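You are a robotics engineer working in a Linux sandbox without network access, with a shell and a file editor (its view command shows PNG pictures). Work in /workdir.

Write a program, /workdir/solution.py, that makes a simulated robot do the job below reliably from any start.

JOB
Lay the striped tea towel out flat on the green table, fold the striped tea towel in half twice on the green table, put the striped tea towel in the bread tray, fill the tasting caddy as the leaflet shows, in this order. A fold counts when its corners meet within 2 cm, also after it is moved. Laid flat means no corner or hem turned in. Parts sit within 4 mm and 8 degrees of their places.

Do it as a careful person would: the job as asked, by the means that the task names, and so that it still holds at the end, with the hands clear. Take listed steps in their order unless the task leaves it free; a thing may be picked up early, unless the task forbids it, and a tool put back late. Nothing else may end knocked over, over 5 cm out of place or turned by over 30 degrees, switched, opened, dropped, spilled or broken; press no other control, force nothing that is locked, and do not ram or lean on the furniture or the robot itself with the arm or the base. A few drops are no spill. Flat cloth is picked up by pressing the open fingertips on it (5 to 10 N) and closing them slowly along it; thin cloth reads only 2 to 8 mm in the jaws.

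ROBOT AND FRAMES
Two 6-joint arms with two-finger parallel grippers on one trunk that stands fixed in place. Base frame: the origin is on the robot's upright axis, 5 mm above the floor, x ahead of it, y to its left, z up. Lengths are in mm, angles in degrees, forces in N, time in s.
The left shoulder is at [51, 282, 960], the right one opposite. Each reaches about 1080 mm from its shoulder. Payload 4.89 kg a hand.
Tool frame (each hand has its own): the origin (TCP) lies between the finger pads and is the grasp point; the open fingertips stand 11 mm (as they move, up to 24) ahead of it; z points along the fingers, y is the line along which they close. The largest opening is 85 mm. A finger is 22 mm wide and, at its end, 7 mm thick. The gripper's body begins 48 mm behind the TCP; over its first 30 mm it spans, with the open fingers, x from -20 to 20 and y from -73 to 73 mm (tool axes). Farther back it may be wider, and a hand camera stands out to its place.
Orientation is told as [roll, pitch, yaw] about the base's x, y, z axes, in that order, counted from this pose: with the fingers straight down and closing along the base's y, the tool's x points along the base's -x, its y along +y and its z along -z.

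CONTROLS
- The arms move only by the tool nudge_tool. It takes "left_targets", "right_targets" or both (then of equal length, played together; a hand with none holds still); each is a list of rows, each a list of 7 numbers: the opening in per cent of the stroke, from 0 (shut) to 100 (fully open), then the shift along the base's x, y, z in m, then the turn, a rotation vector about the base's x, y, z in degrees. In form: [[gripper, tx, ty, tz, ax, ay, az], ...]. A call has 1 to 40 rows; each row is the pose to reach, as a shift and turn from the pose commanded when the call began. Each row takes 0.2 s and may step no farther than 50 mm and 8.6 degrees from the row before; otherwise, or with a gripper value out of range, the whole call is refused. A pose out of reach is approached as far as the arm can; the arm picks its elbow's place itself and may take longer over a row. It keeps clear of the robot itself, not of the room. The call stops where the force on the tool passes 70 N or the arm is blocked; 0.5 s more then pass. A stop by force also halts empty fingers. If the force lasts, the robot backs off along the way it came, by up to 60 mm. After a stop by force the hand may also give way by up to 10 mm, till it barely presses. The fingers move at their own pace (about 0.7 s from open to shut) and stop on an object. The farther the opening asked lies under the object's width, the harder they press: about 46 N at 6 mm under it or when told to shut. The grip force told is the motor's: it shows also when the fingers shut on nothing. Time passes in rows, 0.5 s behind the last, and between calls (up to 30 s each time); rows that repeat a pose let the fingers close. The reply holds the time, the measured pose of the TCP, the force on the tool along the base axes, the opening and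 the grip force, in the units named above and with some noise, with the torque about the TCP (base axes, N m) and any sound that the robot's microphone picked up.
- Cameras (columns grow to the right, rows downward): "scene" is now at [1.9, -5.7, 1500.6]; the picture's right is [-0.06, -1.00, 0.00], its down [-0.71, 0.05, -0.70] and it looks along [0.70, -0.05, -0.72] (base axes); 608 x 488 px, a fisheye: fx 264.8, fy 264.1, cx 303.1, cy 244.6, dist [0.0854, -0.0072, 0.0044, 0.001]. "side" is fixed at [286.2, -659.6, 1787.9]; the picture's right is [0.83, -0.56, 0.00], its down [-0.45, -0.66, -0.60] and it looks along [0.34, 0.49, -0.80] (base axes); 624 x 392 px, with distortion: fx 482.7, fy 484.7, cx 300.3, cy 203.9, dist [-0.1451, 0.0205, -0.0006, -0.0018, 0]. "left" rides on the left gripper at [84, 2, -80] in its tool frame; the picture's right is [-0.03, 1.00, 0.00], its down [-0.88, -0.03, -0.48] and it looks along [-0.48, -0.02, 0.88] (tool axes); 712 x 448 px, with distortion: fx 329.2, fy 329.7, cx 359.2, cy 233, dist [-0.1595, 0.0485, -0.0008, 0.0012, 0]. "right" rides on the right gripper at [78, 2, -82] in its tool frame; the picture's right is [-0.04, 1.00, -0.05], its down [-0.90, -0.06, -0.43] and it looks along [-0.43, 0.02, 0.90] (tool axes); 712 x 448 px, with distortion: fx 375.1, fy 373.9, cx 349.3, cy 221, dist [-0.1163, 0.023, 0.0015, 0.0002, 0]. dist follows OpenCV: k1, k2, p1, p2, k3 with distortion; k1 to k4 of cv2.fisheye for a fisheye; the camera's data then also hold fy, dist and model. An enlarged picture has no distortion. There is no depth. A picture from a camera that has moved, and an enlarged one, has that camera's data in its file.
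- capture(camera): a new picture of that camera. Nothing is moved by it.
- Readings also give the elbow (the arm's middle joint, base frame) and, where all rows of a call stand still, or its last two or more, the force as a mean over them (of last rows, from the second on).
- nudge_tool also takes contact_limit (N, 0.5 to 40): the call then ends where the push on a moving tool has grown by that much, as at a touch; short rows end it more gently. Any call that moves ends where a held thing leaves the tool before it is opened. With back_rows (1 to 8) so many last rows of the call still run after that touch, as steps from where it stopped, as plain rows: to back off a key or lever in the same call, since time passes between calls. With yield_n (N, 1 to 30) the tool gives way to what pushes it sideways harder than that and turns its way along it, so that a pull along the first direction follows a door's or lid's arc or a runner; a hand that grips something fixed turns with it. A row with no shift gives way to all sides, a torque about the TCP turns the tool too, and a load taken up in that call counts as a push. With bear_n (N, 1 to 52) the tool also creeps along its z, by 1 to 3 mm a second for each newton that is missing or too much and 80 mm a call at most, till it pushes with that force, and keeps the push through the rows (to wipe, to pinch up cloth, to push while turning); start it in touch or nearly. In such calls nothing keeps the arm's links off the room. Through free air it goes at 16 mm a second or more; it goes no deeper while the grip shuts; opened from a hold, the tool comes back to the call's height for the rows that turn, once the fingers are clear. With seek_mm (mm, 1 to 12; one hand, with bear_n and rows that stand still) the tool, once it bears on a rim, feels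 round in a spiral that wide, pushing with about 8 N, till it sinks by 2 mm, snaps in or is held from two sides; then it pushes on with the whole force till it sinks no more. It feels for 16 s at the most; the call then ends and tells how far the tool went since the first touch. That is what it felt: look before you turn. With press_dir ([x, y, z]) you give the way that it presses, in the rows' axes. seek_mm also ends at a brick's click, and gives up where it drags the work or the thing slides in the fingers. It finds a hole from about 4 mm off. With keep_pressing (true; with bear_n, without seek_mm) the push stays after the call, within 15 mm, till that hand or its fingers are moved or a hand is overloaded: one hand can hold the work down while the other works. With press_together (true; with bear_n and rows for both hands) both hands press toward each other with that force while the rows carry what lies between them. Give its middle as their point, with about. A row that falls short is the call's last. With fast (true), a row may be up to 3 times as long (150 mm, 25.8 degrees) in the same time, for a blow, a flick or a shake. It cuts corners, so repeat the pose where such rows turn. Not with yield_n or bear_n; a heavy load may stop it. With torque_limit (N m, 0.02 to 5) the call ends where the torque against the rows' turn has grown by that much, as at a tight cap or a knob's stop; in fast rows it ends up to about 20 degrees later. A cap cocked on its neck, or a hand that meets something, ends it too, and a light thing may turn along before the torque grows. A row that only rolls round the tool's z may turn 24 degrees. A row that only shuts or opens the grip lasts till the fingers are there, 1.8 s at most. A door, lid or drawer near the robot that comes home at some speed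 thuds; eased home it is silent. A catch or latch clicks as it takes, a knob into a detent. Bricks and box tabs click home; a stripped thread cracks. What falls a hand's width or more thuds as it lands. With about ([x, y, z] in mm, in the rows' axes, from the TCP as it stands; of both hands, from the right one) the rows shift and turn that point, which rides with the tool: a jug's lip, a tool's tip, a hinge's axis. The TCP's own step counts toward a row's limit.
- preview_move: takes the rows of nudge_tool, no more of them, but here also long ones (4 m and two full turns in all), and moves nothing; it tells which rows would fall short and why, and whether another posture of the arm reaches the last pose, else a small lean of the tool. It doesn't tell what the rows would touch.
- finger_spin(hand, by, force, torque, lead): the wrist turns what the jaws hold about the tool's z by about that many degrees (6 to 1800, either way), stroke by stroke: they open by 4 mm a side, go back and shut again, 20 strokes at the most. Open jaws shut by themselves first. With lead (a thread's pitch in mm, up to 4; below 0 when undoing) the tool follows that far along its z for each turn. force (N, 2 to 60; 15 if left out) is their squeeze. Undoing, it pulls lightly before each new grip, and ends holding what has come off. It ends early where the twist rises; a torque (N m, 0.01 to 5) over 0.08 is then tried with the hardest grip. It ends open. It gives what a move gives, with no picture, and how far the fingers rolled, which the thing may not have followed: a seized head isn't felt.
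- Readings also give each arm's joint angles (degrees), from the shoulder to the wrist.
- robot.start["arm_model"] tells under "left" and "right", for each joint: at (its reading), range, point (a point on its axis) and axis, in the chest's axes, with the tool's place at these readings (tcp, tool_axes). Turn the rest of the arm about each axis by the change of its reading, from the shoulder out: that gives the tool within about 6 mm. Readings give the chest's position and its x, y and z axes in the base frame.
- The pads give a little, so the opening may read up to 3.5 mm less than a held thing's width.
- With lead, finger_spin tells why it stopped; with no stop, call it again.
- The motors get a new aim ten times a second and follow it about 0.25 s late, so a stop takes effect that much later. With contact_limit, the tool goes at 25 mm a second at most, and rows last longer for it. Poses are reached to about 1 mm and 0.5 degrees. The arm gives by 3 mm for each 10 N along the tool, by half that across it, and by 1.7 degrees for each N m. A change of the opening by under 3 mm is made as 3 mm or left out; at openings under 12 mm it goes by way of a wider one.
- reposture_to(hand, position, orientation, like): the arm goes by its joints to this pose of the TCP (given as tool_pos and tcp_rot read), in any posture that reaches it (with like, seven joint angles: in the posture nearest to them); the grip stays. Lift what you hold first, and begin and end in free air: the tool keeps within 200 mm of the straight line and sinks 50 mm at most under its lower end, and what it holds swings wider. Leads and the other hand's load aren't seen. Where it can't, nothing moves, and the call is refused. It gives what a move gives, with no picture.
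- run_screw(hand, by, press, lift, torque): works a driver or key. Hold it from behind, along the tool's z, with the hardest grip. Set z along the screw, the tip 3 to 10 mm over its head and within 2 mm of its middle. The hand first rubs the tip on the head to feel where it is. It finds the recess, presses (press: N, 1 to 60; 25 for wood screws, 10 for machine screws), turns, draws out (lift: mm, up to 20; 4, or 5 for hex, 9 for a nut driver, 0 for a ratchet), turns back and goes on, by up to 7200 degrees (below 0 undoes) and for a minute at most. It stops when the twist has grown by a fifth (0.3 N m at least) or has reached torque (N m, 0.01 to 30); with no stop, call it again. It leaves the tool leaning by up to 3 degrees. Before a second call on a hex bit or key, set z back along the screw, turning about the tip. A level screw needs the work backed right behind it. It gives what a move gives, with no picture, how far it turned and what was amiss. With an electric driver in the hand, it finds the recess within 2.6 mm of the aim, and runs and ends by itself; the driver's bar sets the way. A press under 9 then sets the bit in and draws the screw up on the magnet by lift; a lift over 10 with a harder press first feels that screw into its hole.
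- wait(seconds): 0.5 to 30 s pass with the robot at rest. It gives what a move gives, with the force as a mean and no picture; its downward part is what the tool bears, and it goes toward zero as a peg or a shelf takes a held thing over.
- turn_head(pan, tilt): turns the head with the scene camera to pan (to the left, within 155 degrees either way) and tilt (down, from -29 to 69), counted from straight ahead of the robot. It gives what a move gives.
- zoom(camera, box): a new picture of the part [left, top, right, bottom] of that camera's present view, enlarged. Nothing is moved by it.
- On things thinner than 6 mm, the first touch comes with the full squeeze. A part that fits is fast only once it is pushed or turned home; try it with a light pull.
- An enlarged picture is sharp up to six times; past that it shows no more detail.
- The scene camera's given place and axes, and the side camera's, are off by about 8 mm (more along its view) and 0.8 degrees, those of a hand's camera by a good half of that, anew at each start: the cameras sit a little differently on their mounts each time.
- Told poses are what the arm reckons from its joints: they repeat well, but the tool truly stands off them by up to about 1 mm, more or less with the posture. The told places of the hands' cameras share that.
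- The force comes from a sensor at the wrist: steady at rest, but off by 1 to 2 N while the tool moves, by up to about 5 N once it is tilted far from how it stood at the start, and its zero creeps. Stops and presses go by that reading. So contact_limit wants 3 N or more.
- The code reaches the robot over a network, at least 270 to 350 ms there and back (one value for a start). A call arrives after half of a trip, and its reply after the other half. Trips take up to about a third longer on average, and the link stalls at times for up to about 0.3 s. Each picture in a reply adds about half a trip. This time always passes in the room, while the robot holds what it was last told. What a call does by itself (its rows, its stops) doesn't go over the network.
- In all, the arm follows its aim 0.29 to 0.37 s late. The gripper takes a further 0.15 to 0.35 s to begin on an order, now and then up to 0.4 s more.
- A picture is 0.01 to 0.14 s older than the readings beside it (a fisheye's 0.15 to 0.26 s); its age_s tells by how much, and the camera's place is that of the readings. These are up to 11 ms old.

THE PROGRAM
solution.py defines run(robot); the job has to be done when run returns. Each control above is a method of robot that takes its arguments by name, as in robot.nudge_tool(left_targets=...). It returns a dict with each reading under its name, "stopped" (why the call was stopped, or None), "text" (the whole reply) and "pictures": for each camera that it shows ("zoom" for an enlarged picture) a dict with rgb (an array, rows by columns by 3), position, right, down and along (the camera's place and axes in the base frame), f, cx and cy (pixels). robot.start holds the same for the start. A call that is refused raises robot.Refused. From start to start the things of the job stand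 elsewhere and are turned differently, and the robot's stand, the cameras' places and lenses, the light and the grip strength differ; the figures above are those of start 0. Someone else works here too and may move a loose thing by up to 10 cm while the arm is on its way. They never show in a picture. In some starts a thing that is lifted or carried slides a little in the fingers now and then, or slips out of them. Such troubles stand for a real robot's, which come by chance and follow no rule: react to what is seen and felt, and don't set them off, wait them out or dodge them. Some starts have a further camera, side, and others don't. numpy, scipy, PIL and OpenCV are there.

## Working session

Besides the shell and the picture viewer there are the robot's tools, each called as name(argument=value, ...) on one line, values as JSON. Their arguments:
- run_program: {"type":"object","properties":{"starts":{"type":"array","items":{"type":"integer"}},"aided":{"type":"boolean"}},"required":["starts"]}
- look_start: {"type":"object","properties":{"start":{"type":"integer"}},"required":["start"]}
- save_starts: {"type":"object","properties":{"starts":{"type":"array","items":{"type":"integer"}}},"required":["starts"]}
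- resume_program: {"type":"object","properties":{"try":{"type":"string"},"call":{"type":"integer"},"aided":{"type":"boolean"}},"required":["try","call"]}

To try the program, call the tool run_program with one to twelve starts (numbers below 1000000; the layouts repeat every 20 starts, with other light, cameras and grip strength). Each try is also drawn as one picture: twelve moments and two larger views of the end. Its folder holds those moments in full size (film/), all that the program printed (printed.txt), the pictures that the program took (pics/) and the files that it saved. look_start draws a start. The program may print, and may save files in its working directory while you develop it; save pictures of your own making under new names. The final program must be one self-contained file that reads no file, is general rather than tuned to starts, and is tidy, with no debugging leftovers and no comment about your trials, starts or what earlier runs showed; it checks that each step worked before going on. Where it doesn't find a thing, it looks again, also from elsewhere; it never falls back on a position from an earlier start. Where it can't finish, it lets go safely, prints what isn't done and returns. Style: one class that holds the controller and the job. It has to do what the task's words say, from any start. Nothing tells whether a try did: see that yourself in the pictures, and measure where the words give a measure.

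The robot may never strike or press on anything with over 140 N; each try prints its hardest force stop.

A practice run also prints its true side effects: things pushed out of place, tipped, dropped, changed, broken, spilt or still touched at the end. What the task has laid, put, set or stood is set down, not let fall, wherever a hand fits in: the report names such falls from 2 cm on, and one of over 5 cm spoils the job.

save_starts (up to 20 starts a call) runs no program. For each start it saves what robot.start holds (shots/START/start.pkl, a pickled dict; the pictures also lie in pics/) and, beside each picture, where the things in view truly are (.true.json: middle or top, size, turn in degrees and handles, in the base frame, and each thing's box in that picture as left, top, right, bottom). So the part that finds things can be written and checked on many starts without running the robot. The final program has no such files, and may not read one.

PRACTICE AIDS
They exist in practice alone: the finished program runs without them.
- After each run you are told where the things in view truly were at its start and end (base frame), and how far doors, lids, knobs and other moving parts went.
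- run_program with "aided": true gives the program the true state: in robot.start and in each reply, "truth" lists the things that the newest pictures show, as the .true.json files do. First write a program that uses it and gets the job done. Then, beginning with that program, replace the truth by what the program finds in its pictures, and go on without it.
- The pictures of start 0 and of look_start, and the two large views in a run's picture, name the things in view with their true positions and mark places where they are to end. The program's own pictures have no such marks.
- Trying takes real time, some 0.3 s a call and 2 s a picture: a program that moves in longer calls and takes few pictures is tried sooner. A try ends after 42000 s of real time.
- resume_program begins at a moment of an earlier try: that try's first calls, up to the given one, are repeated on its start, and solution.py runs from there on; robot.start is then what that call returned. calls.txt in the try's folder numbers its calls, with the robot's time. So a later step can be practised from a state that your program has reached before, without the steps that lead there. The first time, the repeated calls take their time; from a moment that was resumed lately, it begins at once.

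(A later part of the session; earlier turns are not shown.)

run_program(starts=[113,114,115,116,117,118,119,120,121,122,123,127])

```text
start 113: the program ran to its end; ended at 799 s after 305 calls; force stops 0; side effects: none; picture: runs/074_start113/film.png
truly, at the start (base frame, mm): striped tea towel middle [786.0, 7.0, 769.0], its own corners [[880.0, -36.0, 749.0], [855.0, 19.0, 763.0], [639.0, -32.0, 749.0], [732.0, 42.0, 785.0]], 19% lying open; green table top [880.0, 28.0, 748.0], turned -91.0 degrees; bread tray top [806.0, 307.0, 753.0], turned -109.0 degrees; strawberry jam jar middle [671.0, -154.0, 769.0], turned 174.0 degrees; spoon pot middle [862.0, -173.0, 772.0], turned 146.0 degrees; marmalade jar middle [698.0, -251.0, 769.0], turned -173.0 degrees; spoon pot middle [938.0, -208.0, 772.0], turned -143.0 degrees; blueberry jam jar middle [638.0, -339.0, 769.0], turned 167.0 degrees; spoon pot middle [941.0, -350.0, 772.0], turned 153.0 degrees; plain mini bagel middle [632.0, -477.0, 760.0], turned -136.0 degrees; bread tray middle [806.0, 307.0, 764.0], turned -109.0 degrees; tasting caddy middle [821.0, -314.0, 759.0], turned -80.0 degrees
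truly, at the end (base frame, mm): striped tea towel middle [792.0, 317.0, 758.0], its own corners [[722.0, 416.0, 760.0], [710.0, 400.0, 763.0], [717.0, 408.0, 762.0], [720.0, 410.0, 761.0]], 26% lying open; green table top [880.0, 28.0, 748.0], turned -91.0 degrees; bread tray top [806.0, 307.0, 753.0], turned -109.0 degrees; strawberry jam jar middle [787.0, -264.0, 781.0], turned 163.0 degrees; spoon pot middle [840.0, -256.0, 783.0], turned 171.0 degrees; marmalade jar middle [796.0, -318.0, 781.0], turned -130.0 degrees; spoon pot middle [859.0, -363.0, 783.0], turned -173.0 degrees; blueberry jam jar middle [806.0, -373.0, 781.0], turned 132.0 degrees; spoon pot middle [850.0, -309.0, 783.0], turned 106.0 degrees; plain mini bagel middle [632.0, -477.0, 760.0], turned -136.0 degrees; green tea mini bagel middle [644.0, -569.0, 760.0], turned 26.0 degrees; cocoa mini bagel middle [722.0, -546.0, 760.0], turned -43.0 degrees; collar middle [631.0, -725.0, 756.0], turned 140.0 degrees; plain mini bagel middle [727.0, -627.0, 760.0], turned -180.0 degrees; dowel middle [848.0, -501.0, 824.0], turned -172.0 degrees; dowel middle [855.0, -549.0, 824.0], turned -172.0 degrees

start 114: the program ran to its end; ended at 861 s after 331 calls; force stops 0; side effects: none; picture: runs/074_start114/film.png
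truly, at the start (base frame, mm): striped tea towel middle [766.0, 110.0, 756.0], its own corners [[878.0, 96.0, 737.0], [835.0, 136.0, 737.0], [641.0, 77.0, 737.0], [768.0, 145.0, 756.0]], 19% lying open; green table top [855.0, 155.0, 736.0], turned -83.0 degrees; bread tray top [812.0, 384.0, 741.0], turned -127.0 degrees; strawberry jam jar middle [954.0, -149.0, 757.0], turned -133.0 degrees; spoon pot middle [944.0, -220.0, 759.0], turned -154.0 degrees; marmalade jar middle [845.0, -36.0, 757.0], turned 179.0 degrees; spoon pot middle [649.0, -59.0, 759.0], turned -172.0 degrees; blueberry jam jar middle [682.0, -187.0, 757.0], turned -164.0 degrees; spoon pot middle [743.0, -180.0, 759.0], turned -176.0 degrees; plain mini bagel middle [673.0, -355.0, 747.0], turned -84.0 degrees; cocoa mini bagel middle [815.0, -379.0, 747.0], turned -8.0 degrees; tasting caddy middle [845.0, -177.0, 747.0], turned -89.0 degrees; green tea mini bagel middle [710.0, -495.0, 747.0], turned 22.0 degrees; plain mini bagel middle [854.0, -464.0, 747.0], turned -132.0 degrees; bread tray middle [812.0, 384.0, 752.0], turned -127.0 degrees; dowel middle [977.0, -439.0, 818.0], turned 138.0 degrees
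truly, at the end (base frame, mm): striped tea towel middle [811.0, 426.0, 746.0], its own corners [[772.0, 537.0, 742.0], [770.0, 537.0, 757.0], [774.0, 543.0, 750.0], [769.0, 533.0, 745.0]], 26% lying open; green table top [855.0, 155.0, 736.0], turned -83.0 degrees; bread tray top [817.0, 407.0, 741.0], turned -131.0 degrees; strawberry jam jar middle [820.0, -125.0, 768.0], turned -129.0 degrees; spoon pot middle [873.0, -124.0, 770.0], turned -146.0 degrees; marmalade jar middle [821.0, -179.0, 768.0], turned -166.0 degrees; spoon pot middle [875.0, -229.0, 770.0], turned 89.0 degrees; blueberry jam jar middle [822.0, -230.0, 768.0], turned -134.0 degrees; spoon pot middle [874.0, -178.0, 770.0], turned -129.0 degrees; green tea mini bagel middle [710.0, -495.0, 747.0], turned 22.0 degrees; plain mini bagel middle [673.0, -355.0, 747.0], turned -84.0 degrees; folded yellow t-shirt middle [723.0, 720.0, 785.0]; collar middle [747.0, -587.0, 744.0], turned -162.0 degrees; folded yellow t-shirt middle [729.0, 720.0, 765.0]; collar middle [728.0, -690.0, 744.0], turned 171.0 degrees; folded yellow t-shirt middle [722.0, 725.0, 746.0]

start 115: the program ran to its end; ended at 2747 s after 1006 calls; force stops 0; side effects: none; picture: runs/074_start115/film.png
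truly, at the start (base frame, mm): striped tea towel middle [772.0, -7.0, 764.0], its own corners [[893.0, -10.0, 746.0], [808.0, 34.0, 746.0], [624.0, -47.0, 746.0], [756.0, 28.0, 794.0]], 20% lying open; green table top [872.0, -2.0, 745.0], turned -95.0 degrees; bread tray top [780.0, 226.0, 750.0], turned -98.0 degrees; strawberry jam jar middle [909.0, -389.0, 765.0], turned 171.0 degrees; spoon pot middle [613.0, -152.0, 767.0], turned 173.0 degrees; marmalade jar middle [774.0, -129.0, 765.0], turned -171.0 degrees; spoon pot middle [914.0, -280.0, 767.0], turned 154.0 degrees; blueberry jam jar middle [597.0, -292.0, 765.0], turned 172.0 degrees; spoon pot middle [682.0, -280.0, 767.0], turned 176.0 degrees; bread tray middle [780.0, 226.0, 760.0], turned -98.0 degrees; plain mini bagel middle [588.0, -493.0, 755.0], turned -148.0 degrees; cocoa mini bagel middle [689.0, -495.0, 755.0], turned -101.0 degrees; tasting caddy middle [787.0, -326.0, 755.0], turned -108.0 degrees; folded yellow t-shirt middle [859.0, 578.0, 794.0]
truly, at the end (base frame, mm): striped tea towel middle [766.0, 248.0, 755.0], its own corners [[678.0, 328.0, 757.0], [680.0, 335.0, 763.0], [673.0, 323.0, 761.0], [682.0, 329.0, 751.0]], 26% lying open; green table top [872.0, -2.0, 745.0], turned -95.0 degrees; bread tray top [782.0, 242.0, 750.0], turned -98.0 degrees; strawberry jam jar middle [909.0, -389.0, 765.0], turned 171.0 degrees; spoon pot middle [596.0, -440.0, 762.0], turned 160.0 degrees; marmalade jar middle [661.0, -363.0, 765.0], turned 132.0 degrees; spoon pot middle [830.0, -284.0, 779.0], turned 154.0 degrees; blueberry jam jar middle [597.0, -292.0, 765.0], turned 172.0 degrees; spoon pot middle [814.0, -334.0, 779.0], turned -150.0 degrees; plain mini bagel middle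 [588.0, -493.0, 755.0], turned -148.0 degrees; green tea mini bagel middle [588.0, -594.0, 755.0], turned 83.0 degrees; collar middle [586.0, -675.0, 753.0], turned -142.0 degrees; cocoa mini bagel middle [689.0, -495.0, 755.0], turned -101.0 degrees; plain mini bagel middle [727.0, -571.0, 755.0], turned -137.0 degrees; dowel middle [839.0, -640.0, 824.0], turned 148.0 degrees; collar middle [562.0, -835.0, 753.0], turned 169.0 degrees
Stopped, since not all the parts sit in the caddy. Not done: fill the tasting caddy.

start 116: the program ran to its end; ended at 1098 s after 414 calls; force stops 0; side effects: none; picture: runs/074_start116/film.png
truly, at the start (base frame, mm): striped tea towel middle [726.0, 75.0, 753.0], its own corners [[863.0, 91.0, 733.0], [743.0, 96.0, 732.0], [710.0, 29.0, 732.0], [719.0, 109.0, 771.0]], 20% lying open; green table top [864.0, 100.0, 731.0], turned -86.0 degrees; bread tray top [801.0, 327.0, 736.0], turned -76.0 degrees; strawberry jam jar middle [662.0, -113.0, 752.0], turned -144.0 degrees; spoon pot middle [860.0, -21.0, 755.0], turned -166.0 degrees; marmalade jar middle [724.0, -146.0, 752.0], turned -175.0 degrees; spoon pot middle [974.0, -150.0, 755.0], turned -180.0 degrees; blueberry jam jar middle [737.0, -216.0, 752.0], turned 176.0 degrees; spoon pot middle [950.0, -233.0, 755.0], turned -175.0 degrees; bread tray middle [801.0, 327.0, 747.0], turned -76.0 degrees; plain mini bagel middle [643.0, -391.0, 743.0], turned -151.0 degrees; cocoa mini bagel middle [791.0, -419.0, 743.0], turned -81.0 degrees; tasting caddy middle [833.0, -238.0, 742.0], turned -96.0 degrees; green tea mini bagel middle [680.0, -524.0, 743.0], turned 54.0 degrees; folded yellow t-shirt middle [723.0, 690.0, 780.0]; folded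 yellow t-shirt middle [728.0, 687.0, 760.0]
truly, at the end (base frame, mm): striped tea towel middle [798.0, 349.0, 741.0], its own corners [[686.0, 379.0, 749.0], [683.0, 382.0, 737.0], [684.0, 389.0, 745.0], [686.0, 375.0, 748.0]], 25% lying open; green table top [864.0, 100.0, 731.0], turned -86.0 degrees; bread tray top [799.0, 342.0, 736.0], turned -76.0 degrees; strawberry jam jar middle [814.0, -181.0, 764.0], turned -176.0 degrees; spoon pot middle [862.0, -241.0, 766.0], turned -140.0 degrees; marmalade jar middle [808.0, -236.0, 764.0], turned -173.0 degrees; spoon pot middle [857.0, -295.0, 766.0], turned 123.0 degrees; blueberry jam jar middle [803.0, -289.0, 764.0], turned -152.0 degrees; spoon pot middle [868.0, -186.0, 766.0], turned 160.0 degrees; green tea mini bagel middle [680.0, -524.0, 743.0], turned 54.0 degrees; plain mini bagel middle [643.0, -391.0, 743.0], turned -151.0 degrees; folded yellow t-shirt middle [723.0, 690.0, 780.0]; folded yellow t-shirt middle [728.0, 687.0, 760.0]; collar middle [718.0, -663.0, 739.0], turned -167.0 degrees; collar middle [671.0, -741.0, 739.0], turned -157.0 degrees; folded yellow t-shirt middle [724.0, 695.0, 741.0]

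start 117: the program ran to its end; ended at 2696 s after 1059 calls; force stops 0; side effects: none; picture: runs/074_start117/film.png
truly, at the start (base frame, mm): striped tea towel middle [819.0, -79.0, 761.0], its own corners [[928.0, -133.0, 742.0], [878.0, -109.0, 742.0], [660.0, -79.0, 742.0], [805.0, -26.0, 756.0]], 22% lying open; bread tray top [832.0, 249.0, 746.0], turned -67.0 degrees; strawberry jam jar middle [900.0, -428.0, 764.0], turned 166.0 degrees; spoon pot middle [626.0, -406.0, 767.0], turned -170.0 degrees; marmalade jar middle [653.0, -235.0, 764.0], turned 158.0 degrees; spoon pot middle [910.0, -354.0, 767.0], turned -163.0 degrees; blueberry jam jar middle [631.0, -322.0, 764.0], turned 178.0 degrees; spoon pot middle [888.0, -222.0, 767.0], turned -178.0 degrees; plain mini bagel middle [615.0, -516.0, 753.0], turned -126.0 degrees; cocoa mini bagel middle [722.0, -559.0, 753.0], turned -83.0 degrees; tasting caddy middle [793.0, -367.0, 753.0], turned -94.0 degrees; green tea mini bagel middle [587.0, -643.0, 753.0], turned 8.0 degrees; dowel middle [788.0, -630.0, 821.0], turned 126.0 degrees; plain mini bagel middle [685.0, -642.0, 753.0], turned 152.0 degrees; dowel middle [828.0, -605.0, 821.0], turned 126.0 degrees; dowel middle [868.0, -577.0, 821.0], turned 126.0 degrees
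truly, at the end (base frame, mm): striped tea towel middle [821.0, 251.0, 751.0], its own corners [[705.0, 271.0, 754.0], [707.0, 274.0, 766.0], [705.0, 265.0, 759.0], [704.0, 275.0, 752.0]], 26% lying open; green table top [882.0, -52.0, 741.0], turned -96.0 degrees; bread tray top [832.0, 249.0, 746.0], turned -67.0 degrees; strawberry jam jar middle [900.0, -428.0, 764.0], turned 166.0 degrees; spoon pot middle [640.0, -487.0, 761.0], turned 160.0 degrees; marmalade jar middle [687.0, -287.0, 764.0], turned 152.0 degrees; spoon pot middle [830.0, -310.0, 780.0], turned -140.0 degrees; blueberry jam jar middle [631.0, -322.0, 764.0], turned 178.0 degrees; spoon pot middle [826.0, -369.0, 780.0], turned 124.0 degrees; plain mini bagel middle [607.0, -536.0, 753.0], turned -144.0 degrees; green tea mini bagel middle [587.0, -643.0, 753.0], turned 8.0 degrees; collar middle [571.0, -736.0, 749.0], turned 151.0 degrees; plain mini bagel middle [685.0, -642.0, 753.0], turned 152.0 degrees; cocoa mini bagel middle [722.0, -559.0, 753.0], turned -83.0 degrees; dowel middle [788.0, -630.0, 821.0], turned 126.0 degrees; dowel middle [828.0, -605.0, 821.0], turned 126.0 degrees
Stopped, since not all the parts sit in the caddy. Not done: fill the tasting caddy.

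start 118: the program ran to its end; ended at 1153 s after 442 calls; force stops 0; side effects: none; picture: runs/074_start118/film.png
truly, at the start (base frame, mm): striped tea towel middle [777.0, 68.0, 767.0], its own corners [[897.0, 78.0, 748.0], [808.0, 113.0, 748.0], [634.0, 13.0, 748.0], [756.0, 102.0, 796.0]], 20% lying open; green table top [875.0, 84.0, 747.0], turned -89.0 degrees; bread tray top [832.0, 305.0, 752.0], turned -40.0 degrees; strawberry jam jar middle [769.0, -78.0, 770.0], turned -179.0 degrees; spoon pot middle [978.0, -132.0, 773.0], turned -140.0 degrees; marmalade jar middle [649.0, -251.0, 770.0], turned 150.0 degrees; spoon pot middle [934.0, -218.0, 773.0], turned -142.0 degrees; blueberry jam jar middle [634.0, -329.0, 770.0], turned -149.0 degrees; spoon pot middle [1053.0, -334.0, 773.0], turned -164.0 degrees; plain mini bagel middle [635.0, -407.0, 758.0], turned -106.0 degrees; cocoa mini bagel middle [745.0, -471.0, 758.0], turned -27.0 degrees; dowel middle [923.0, -453.0, 822.0], turned 174.0 degrees; dowel middle [915.0, -498.0, 822.0], turned 174.0 degrees; green tea mini bagel middle [656.0, -543.0, 758.0], turned 2.0 degrees; tasting caddy middle [829.0, -254.0, 759.0], turned -59.0 degrees; plain mini bagel middle [810.0, -547.0, 758.0], turned -126.0 degrees
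truly, at the end (base frame, mm): striped tea towel middle [826.0, 334.0, 757.0], its own corners [[715.0, 298.0, 753.0], [713.0, 301.0, 769.0], [710.0, 303.0, 756.0], [713.0, 299.0, 755.0]], 26% lying open; green table top [875.0, 84.0, 747.0], turned -89.0 degrees; bread tray top [829.0, 338.0, 752.0], turned -38.0 degrees; strawberry jam jar middle [776.0, -217.0, 783.0], turned -179.0 degrees; spoon pot middle [857.0, -239.0, 786.0], turned 174.0 degrees; marmalade jar middle [806.0, -268.0, 783.0], turned 125.0 degrees; spoon pot middle [827.0, -187.0, 786.0], turned -138.0 degrees; blueberry jam jar middle [836.0, -320.0, 783.0], turned -171.0 degrees; spoon pot middle [887.0, -290.0, 786.0], turned -180.0 degrees; green tea mini bagel middle [656.0, -543.0, 758.0], turned 2.0 degrees; plain mini bagel middle [635.0, -407.0, 758.0], turned -106.0 degrees; collar middle [689.0, -616.0, 755.0], turned 142.0 degrees; cocoa mini bagel middle [745.0, -471.0, 758.0], turned -27.0 degrees; folded yellow t-shirt middle [800.0, 659.0, 796.0]; collar middle [668.0, -776.0, 755.0], turned -119.0 degrees

start 119: the program ran to its end; ended at 1379 s after 489 calls; force stops 0; side effects: none; picture: runs/074_start119/film.png
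truly, at the start (base frame, mm): striped tea towel middle [780.0, 21.0, 757.0], its own corners [[863.0, 33.0, 755.0], [838.0, 64.0, 759.0], [640.0, -31.0, 735.0], [763.0, 55.0, 753.0]], 18% lying open; green table top [881.0, 33.0, 734.0], turned -90.0 degrees; bread tray top [883.0, 256.0, 740.0], turned -110.0 degrees; strawberry jam jar middle [925.0, -302.0, 755.0], turned 150.0 degrees; spoon pot middle [652.0, -252.0, 757.0], turned -173.0 degrees; marmalade jar middle [919.0, -116.0, 755.0], turned -145.0 degrees; spoon pot middle [677.0, -338.0, 757.0], turned -153.0 degrees; blueberry jam jar middle [960.0, -224.0, 755.0], turned 166.0 degrees; spoon pot middle [769.0, -141.0, 757.0], turned 175.0 degrees; tasting caddy middle [823.0, -301.0, 745.0], turned -108.0 degrees; plain mini bagel middle [693.0, -472.0, 746.0], turned -113.0 degrees; cocoa mini bagel middle [772.0, -503.0, 746.0], turned -28.0 degrees; dowel middle [906.0, -494.0, 809.0], turned -170.0 degrees; green tea mini bagel middle [649.0, -575.0, 746.0], turned 54.0 degrees; dowel middle [914.0, -541.0, 809.0], turned -170.0 degrees; plain mini bagel middle [804.0, -587.0, 746.0], turned 141.0 degrees
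truly, at the end (base frame, mm): striped tea towel middle [877.0, 300.0, 743.0], its own corners [[802.0, 394.0, 746.0], [808.0, 398.0, 747.0], [809.0, 395.0, 740.0], [803.0, 392.0, 748.0]], 25% lying open; green table top [881.0, 33.0, 734.0], turned -90.0 degrees; bread tray top [888.0, 289.0, 740.0], turned -111.0 degrees; strawberry jam jar middle [817.0, -242.0, 767.0], turned -174.0 degrees; spoon pot middle [852.0, -309.0, 769.0], turned -142.0 degrees; marmalade jar middle [800.0, -293.0, 767.0], turned -135.0 degrees; spoon pot middle [867.0, -259.0, 769.0], turned -149.0 degrees; blueberry jam jar middle [784.0, -344.0, 767.0], turned -157.0 degrees; spoon pot middle [834.0, -360.0, 769.0], turned 88.0 degrees; green tea mini bagel middle [649.0, -575.0, 746.0], turned 54.0 degrees; plain mini bagel middle [693.0, -472.0, 746.0], turned -113.0 degrees; collar middle [677.0, -692.0, 742.0], turned 156.0 degrees; cocoa mini bagel middle [772.0, -503.0, 746.0], turned -28.0 degrees; collar middle [639.0, -790.0, 742.0], turned 158.0 degrees

start 120: the program ran to its end; ended at 859 s after 327 calls; force stops 0; side effects: none; picture: runs/074_start120/film.png
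truly, at the start (base frame, mm): striped tea towel middle [772.0, 56.0, 761.0], its own corners [[882.0, 36.0, 736.0], [822.0, 92.0, 739.0], [730.0, -36.0, 736.0], [674.0, 41.0, 758.0]], 15% lying open; green table top [872.0, 38.0, 735.0], turned -92.0 degrees; bread tray top [768.0, 340.0, 740.0], turned -126.0 degrees; strawberry jam jar middle [692.0, -264.0, 757.0], turned -157.0 degrees; spoon pot middle [850.0, -169.0, 759.0], turned 168.0 degrees; marmalade jar middle [652.0, -214.0, 757.0], turned -177.0 degrees; spoon pot middle [916.0, -261.0, 759.0], turned -167.0 degrees; blueberry jam jar middle [685.0, -122.0, 757.0], turned -146.0 degrees; spoon pot middle [934.0, -337.0, 759.0], turned -165.0 degrees; plain mini bagel middle [602.0, -485.0, 747.0], turned -170.0 degrees; bread tray middle [768.0, 340.0, 750.0], turned -126.0 degrees; cocoa mini bagel middle [725.0, -485.0, 747.0], turned -84.0 degrees; green tea mini bagel middle [638.0, -569.0, 747.0], turned 57.0 degrees; tasting caddy middle [807.0, -296.0, 746.0], turned -93.0 degrees; plain mini bagel middle [761.0, -569.0, 747.0], turned -140.0 degrees; collar middle [632.0, -658.0, 742.0], turned -168.0 degrees
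truly, at the end (base frame, mm): striped tea towel middle [765.0, 353.0, 744.0], its own corners [[720.0, 467.0, 742.0], [719.0, 463.0, 747.0], [716.0, 465.0, 749.0], [718.0, 461.0, 741.0]], 26% lying open; green table top [872.0, 38.0, 735.0], turned -92.0 degrees; bread tray top [768.0, 340.0, 740.0], turned -126.0 degrees; strawberry jam jar middle [784.0, -239.0, 769.0], turned -96.0 degrees; spoon pot middle [834.0, -354.0, 771.0], turned 101.0 degrees; marmalade jar middle [781.0, -295.0, 769.0], turned -157.0 degrees; spoon pot middle [839.0, -242.0, 771.0], turned -164.0 degrees; blueberry jam jar middle [778.0, -351.0, 769.0], turned -126.0 degrees; spoon pot middle [837.0, -298.0, 771.0], turned -111.0 degrees; plain mini bagel middle [602.0, -485.0, 747.0], turned -170.0 degrees; green tea mini bagel middle [638.0, -569.0, 747.0], turned 57.0 degrees; collar middle [632.0, -658.0, 742.0], turned -168.0 degrees; cocoa mini bagel middle [725.0, -485.0, 747.0], turned -84.0 degrees; plain mini bagel middle [761.0, -569.0, 747.0], turned -140.0 degrees; collar middle [589.0, -790.0, 742.0], turned 173.0 degrees

start 121: the program ran to its end; ended at 1004 s after 369 calls; force stops 0; side effects: none; picture: runs/074_start121/film.png
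truly, at the start (base frame, mm): striped tea towel middle [795.0, 90.0, 754.0], its own corners [[873.0, 68.0, 739.0], [786.0, 148.0, 736.0], [741.0, 138.0, 740.0], [785.0, 108.0, 785.0]], 18% lying open; green table top [870.0, 93.0, 735.0], turned -88.0 degrees; bread tray top [904.0, 388.0, 740.0], turned -111.0 degrees; strawberry jam jar middle [646.0, -91.0, 755.0], turned -153.0 degrees; spoon pot middle [935.0, -60.0, 758.0], turned 148.0 degrees; marmalade jar middle [681.0, -211.0, 755.0], turned 159.0 degrees; spoon pot middle [939.0, -230.0, 758.0], turned 178.0 degrees; blueberry jam jar middle [683.0, -288.0, 755.0], turned -174.0 degrees; spoon pot middle [994.0, -288.0, 758.0], turned 165.0 degrees; tasting caddy middle [818.0, -245.0, 745.0], turned -103.0 degrees; plain mini bagel middle [660.0, -405.0, 747.0], turned -115.0 degrees; cocoa mini bagel middle [780.0, -438.0, 747.0], turned -95.0 degrees; dowel middle [911.0, -429.0, 810.0], turned 169.0 degrees; bread tray middle [904.0, 388.0, 751.0], turned -111.0 degrees; dowel middle [896.0, -478.0, 810.0], turned 169.0 degrees; green tea mini bagel middle [657.0, -533.0, 747.0], turned 46.0 degrees
truly, at the end (base frame, mm): striped tea towel middle [897.0, 404.0, 746.0], its own corners [[815.0, 493.0, 753.0], [823.0, 498.0, 752.0], [820.0, 496.0, 741.0], [816.0, 492.0, 754.0]], 26% lying open; green table top [870.0, 93.0, 735.0], turned -88.0 degrees; bread tray top [904.0, 388.0, 740.0], turned -111.0 degrees; strawberry jam jar middle [805.0, -187.0, 767.0], turned -164.0 degrees; spoon pot middle [846.0, -252.0, 769.0], turned 167.0 degrees; marmalade jar middle [794.0, -239.0, 767.0], turned -156.0 degrees; spoon pot middle [857.0, -199.0, 769.0], turned -178.0 degrees; blueberry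 jam jar middle [782.0, -292.0, 767.0], turned -146.0 degrees; spoon pot middle [835.0, -301.0, 769.0], turned 86.0 degrees; green tea mini bagel middle [657.0, -533.0, 747.0], turned 46.0 degrees; plain mini bagel middle [660.0, -405.0, 747.0], turned -115.0 degrees; collar middle [709.0, -609.0, 743.0], turned -170.0 degrees; folded yellow t-shirt middle [791.0, 668.0, 784.0]; plain mini bagel middle [785.0, -572.0, 747.0], turned 173.0 degrees

start 122: the program ran to its end; ended at 1066 s after 413 calls; force stops 0; side effects: none; picture: runs/074_start122/film.png
truly, at the start (base frame, mm): striped tea towel middle [704.0, -16.0, 761.0], its own corners [[753.0, 19.0, 742.0], [677.0, 84.0, 742.0], [643.0, 11.0, 742.0], [705.0, -3.0, 809.0]], 19% lying open; green table top [873.0, 50.0, 741.0], turned -91.0 degrees; bread tray top [782.0, 296.0, 746.0], turned -103.0 degrees; strawberry jam jar middle [932.0, -339.0, 764.0], turned -142.0 degrees; spoon pot middle [942.0, -197.0, 766.0], turned 162.0 degrees; marmalade jar middle [613.0, -328.0, 764.0], turned 167.0 degrees; spoon pot middle [966.0, -277.0, 766.0], turned -150.0 degrees; blueberry jam jar middle [671.0, -250.0, 764.0], turned 163.0 degrees; spoon pot middle [670.0, -163.0, 766.0], turned -174.0 degrees; plain mini bagel middle [652.0, -421.0, 753.0], turned -91.0 degrees; bread tray middle [782.0, 296.0, 755.0], turned -103.0 degrees; tasting caddy middle [818.0, -279.0, 753.0], turned -91.0 degrees; cocoa mini bagel middle [767.0, -478.0, 753.0], turned -67.0 degrees; green tea mini bagel middle [635.0, -556.0, 753.0], turned 26.0 degrees; dowel middle [898.0, -483.0, 816.0], turned 175.0 degrees; plain mini bagel middle [735.0, -584.0, 753.0], turned -155.0 degrees
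truly, at the end (base frame, mm): striped tea towel middle [775.0, 302.0, 754.0], its own corners [[693.0, 383.0, 762.0], [694.0, 387.0, 756.0], [694.0, 389.0, 754.0], [690.0, 383.0, 766.0]], 25% lying open; green table top [873.0, 50.0, 741.0], turned -91.0 degrees; bread tray top [782.0, 296.0, 746.0], turned -103.0 degrees; strawberry jam jar middle [791.0, -219.0, 777.0], turned -102.0 degrees; spoon pot middle [849.0, -339.0, 779.0], turned 122.0 degrees; marmalade jar middle [791.0, -278.0, 777.0], turned -146.0 degrees; spoon pot middle [851.0, -220.0, 779.0], turned -148.0 degrees; blueberry jam jar middle [790.0, -338.0, 777.0], turned -167.0 degrees; spoon pot middle [850.0, -280.0, 779.0], turned -137.0 degrees; green tea mini bagel middle [635.0, -556.0, 753.0], turned 26.0 degrees; collar middle [640.0, -644.0, 748.0], turned 142.0 degrees; plain mini bagel middle [652.0, -421.0, 753.0], turned -91.0 degrees; plain mini bagel middle [735.0, -584.0, 753.0], turned -155.0 degrees; collar middle [623.0, -763.0, 748.0], turned -140.0 degrees; cocoa mini bagel middle [767.0, -478.0, 753.0], turned -67.0 degrees

start 123: the program ran to its end; ended at 1304 s after 495 calls; force stops 0; side effects: none; picture: runs/074_start123/film.png
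truly, at the start (base frame, mm): striped tea towel middle [761.0, 39.0, 748.0], its own corners [[887.0, 44.0, 743.0], [784.0, 77.0, 732.0], [707.0, 26.0, 732.0], [771.0, 63.0, 767.0]], 20% lying open; green table top [885.0, 50.0, 731.0], turned -90.0 degrees; bread tray top [794.0, 334.0, 736.0], turned -104.0 degrees; strawberry jam jar middle [888.0, -104.0, 753.0], turned -165.0 degrees; spoon pot middle [932.0, -364.0, 756.0], turned -148.0 degrees; marmalade jar middle [966.0, -268.0, 753.0], turned -164.0 degrees; spoon pot middle [704.0, -214.0, 756.0], turned -173.0 degrees; blueberry jam jar middle [731.0, -98.0, 753.0], turned -153.0 degrees; spoon pot middle [631.0, -333.0, 756.0], turned 178.0 degrees; plain mini bagel middle [635.0, -456.0, 744.0], turned -107.0 degrees; cocoa mini bagel middle [780.0, -477.0, 744.0], turned -48.0 degrees; tasting caddy middle [821.0, -277.0, 742.0], turned -111.0 degrees; dowel middle [880.0, -532.0, 807.0], turned -150.0 degrees; green tea mini bagel middle [664.0, -553.0, 744.0], turned 7.0 degrees; plain mini bagel middle [801.0, -568.0, 744.0], turned 165.0 degrees; dowel middle [904.0, -574.0, 807.0], turned -150.0 degrees
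truly, at the end (base frame, mm): striped tea towel middle [788.0, 338.0, 742.0], its own corners [[707.0, 426.0, 743.0], [710.0, 430.0, 749.0], [704.0, 418.0, 748.0], [713.0, 428.0, 738.0]], 26% lying open; green table top [885.0, 50.0, 731.0], turned -90.0 degrees; bread tray top [794.0, 334.0, 736.0], turned -104.0 degrees; strawberry jam jar middle [818.0, -215.0, 765.0], turned -170.0 degrees; spoon pot middle [850.0, -289.0, 768.0], turned -113.0 degrees; marmalade jar middle [797.0, -268.0, 765.0], turned -142.0 degrees; spoon pot middle [870.0, -236.0, 768.0], turned -177.0 degrees; blueberry jam jar middle [776.0, -320.0, 765.0], turned -151.0 degrees; spoon pot middle [830.0, -342.0, 768.0], turned -155.0 degrees; plain mini bagel middle [635.0, -456.0, 744.0], turned -107.0 degrees; green tea mini bagel middle [664.0, -553.0, 744.0], turned 7.0 degrees; collar middle [694.0, -639.0, 739.0], turned 172.0 degrees; cocoa mini bagel middle [780.0, -477.0, 744.0], turned -48.0 degrees

start 127: the program ran to its end; ended at 542 s after 220 calls; force stops 0; side effects: none; picture: runs/074_start127/film.png
truly, at the start (base frame, mm): striped tea towel middle [770.0, -120.0, 747.0], its own corners [[891.0, -66.0, 741.0], [789.0, -95.0, 732.0], [660.0, -137.0, 732.0], [789.0, -89.0, 774.0]], 19% lying open; green table top [901.0, -70.0, 731.0], turned -95.0 degrees; bread tray top [857.0, 142.0, 736.0], turned -86.0 degrees; strawberry jam jar middle [618.0, -327.0, 751.0], turned 173.0 degrees; spoon pot middle [921.0, -249.0, 754.0], turned 158.0 degrees; marmalade jar middle [986.0, -453.0, 751.0], turned 148.0 degrees; spoon pot middle [923.0, -354.0, 754.0], turned 163.0 degrees; blueberry jam jar middle [668.0, -420.0, 751.0], turned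 176.0 degrees; spoon pot middle [690.0, -204.0, 754.0], turned 173.0 degrees; plain mini bagel middle [621.0, -528.0, 742.0], turned -133.0 degrees; green tea mini bagel middle [628.0, -678.0, 742.0], turned 71.0 degrees; cocoa mini bagel middle [758.0, -581.0, 742.0], turned -60.0 degrees; bread tray middle [857.0, 142.0, 747.0], turned -86.0 degrees; tasting caddy middle [821.0, -390.0, 741.0], turned -66.0 degrees; plain mini bagel middle [744.0, -670.0, 742.0], turned -173.0 degrees; dowel middle [889.0, -599.0, 808.0], turned -172.0 degrees
truly, at the end (base frame, mm): striped tea towel middle [770.0, -120.0, 747.0], its own corners [[891.0, -66.0, 741.0], [789.0, -95.0, 732.0], [660.0, -137.0, 732.0], [789.0, -89.0, 774.0]], 19% lying open; green table top [901.0, -70.0, 731.0], turned -95.0 degrees; bread tray top [857.0, 173.0, 736.0], turned -86.0 degrees; strawberry jam jar middle [618.0, -327.0, 751.0], turned 173.0 degrees; spoon pot middle [921.0, -249.0, 754.0], turned 158.0 degrees; marmalade jar middle [986.0, -453.0, 751.0], turned 148.0 degrees; spoon pot middle [923.0, -354.0, 754.0], turned 163.0 degrees; blueberry jam jar middle [668.0, -420.0, 751.0], turned 176.0 degrees; spoon pot middle [737.0, -470.0, 754.0], turned 150.0 degrees; plain mini bagel middle [621.0, -528.0, 742.0], turned -133.0 degrees; green tea mini bagel middle [628.0, -678.0, 742.0], turned 71.0 degrees; cocoa mini bagel middle [758.0, -581.0, 742.0], turned -60.0 degrees; plain mini bagel middle [744.0, -670.0, 742.0], turned -173.0 degrees
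Stopped, since the towel does not lie flat. Not done: lay the towel flat; fold it twice; put it in the bread tray; fill the tasting caddy.
```

```bash
cd /workdir; ls; wc -l src/*.py; ls runs | tail -15; cat runs/074_start115/printed.txt; cat runs/074_start117/printed.txt; cat runs/074_start127/printed.txt
```

```text
__pycache__
build.py
cal5.pkl
cand_071.py
cand_073.py
core.py
dev.py
dj.py
drop.py
e.py
e71.py
e72.py
e74.py
exp.py
f0.py
f1.py
f2.py
fake.py
fimg.py
fin.py
final_066.py
final_074.py
fold1.pkl
folds.py
foldset.pkl
keys.py
lib0.py
lint.py
lint2.py
m.py
mont.py
pics
pmap.py
runs
s.sh
s99.py
sheet.py
shots
solution.py
spread.pkl
src
src_039
src_042
src_050
src_051
src_055
src_058
src_059
src_065
src_066
src_073
src_074
src_old
start0
story.py
sv.sh
t1.py
t10.py
t11.py
t12.py
t13.py
t14.py
t15.py
t16.py
t17.py
t18.py
t19.py
t2.py
t20.py
t21.py
t22.py
t23.py
t24.py
t25.py
t26.py
t27.py
t28.py
t29.py
t3.py
t30.py
t31.py
t32.py
t33.py
t34.py
t35.py
t36.py
t37.py
t38.py
t39.py
t4.py
t40.py
t41.py
t42.py
t43.py
t44.out
t44.py
t44s.py
t45.py
t46.py
t47.py
t48.py
t49.py
t5.py
t50.py
t51.py
t52.py
t53.py
t54.py
t55.py
t56.py
t57.py
t58.py
t59.py
t6.py
t60.py
t7.py
t8.py
t9.py
up.sh
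v
var
   156 src/a_head.py
    57 src/b_calib.py
   282 src/c_things.py
   117 src/d_towel.py
   198 src/m_motion.py
   254 src/n_survey.py
   243 src/p_parts.py
   207 src/q_cloth.py
   417 src/r_towel.py
   306 src/s_fold.py
     4 src/z_run.py
  2241 total
073_start112
073_start58
073_start99
074_start113
074_start114
074_start115
074_start116
074_start117
074_start118
074_start119
074_start120
074_start121
074_start122
074_start123
074_start127
Stopped, since not all the parts sit in the caddy. Not done: fill the tasting caddy.
Stopped, since not all the parts sit in the caddy. Not done: fill the tasting caddy.
Stopped, since the towel does not lie flat. Not done: lay the towel flat; fold it twice; put it in the bread tray; fill the tasting caddy.
```

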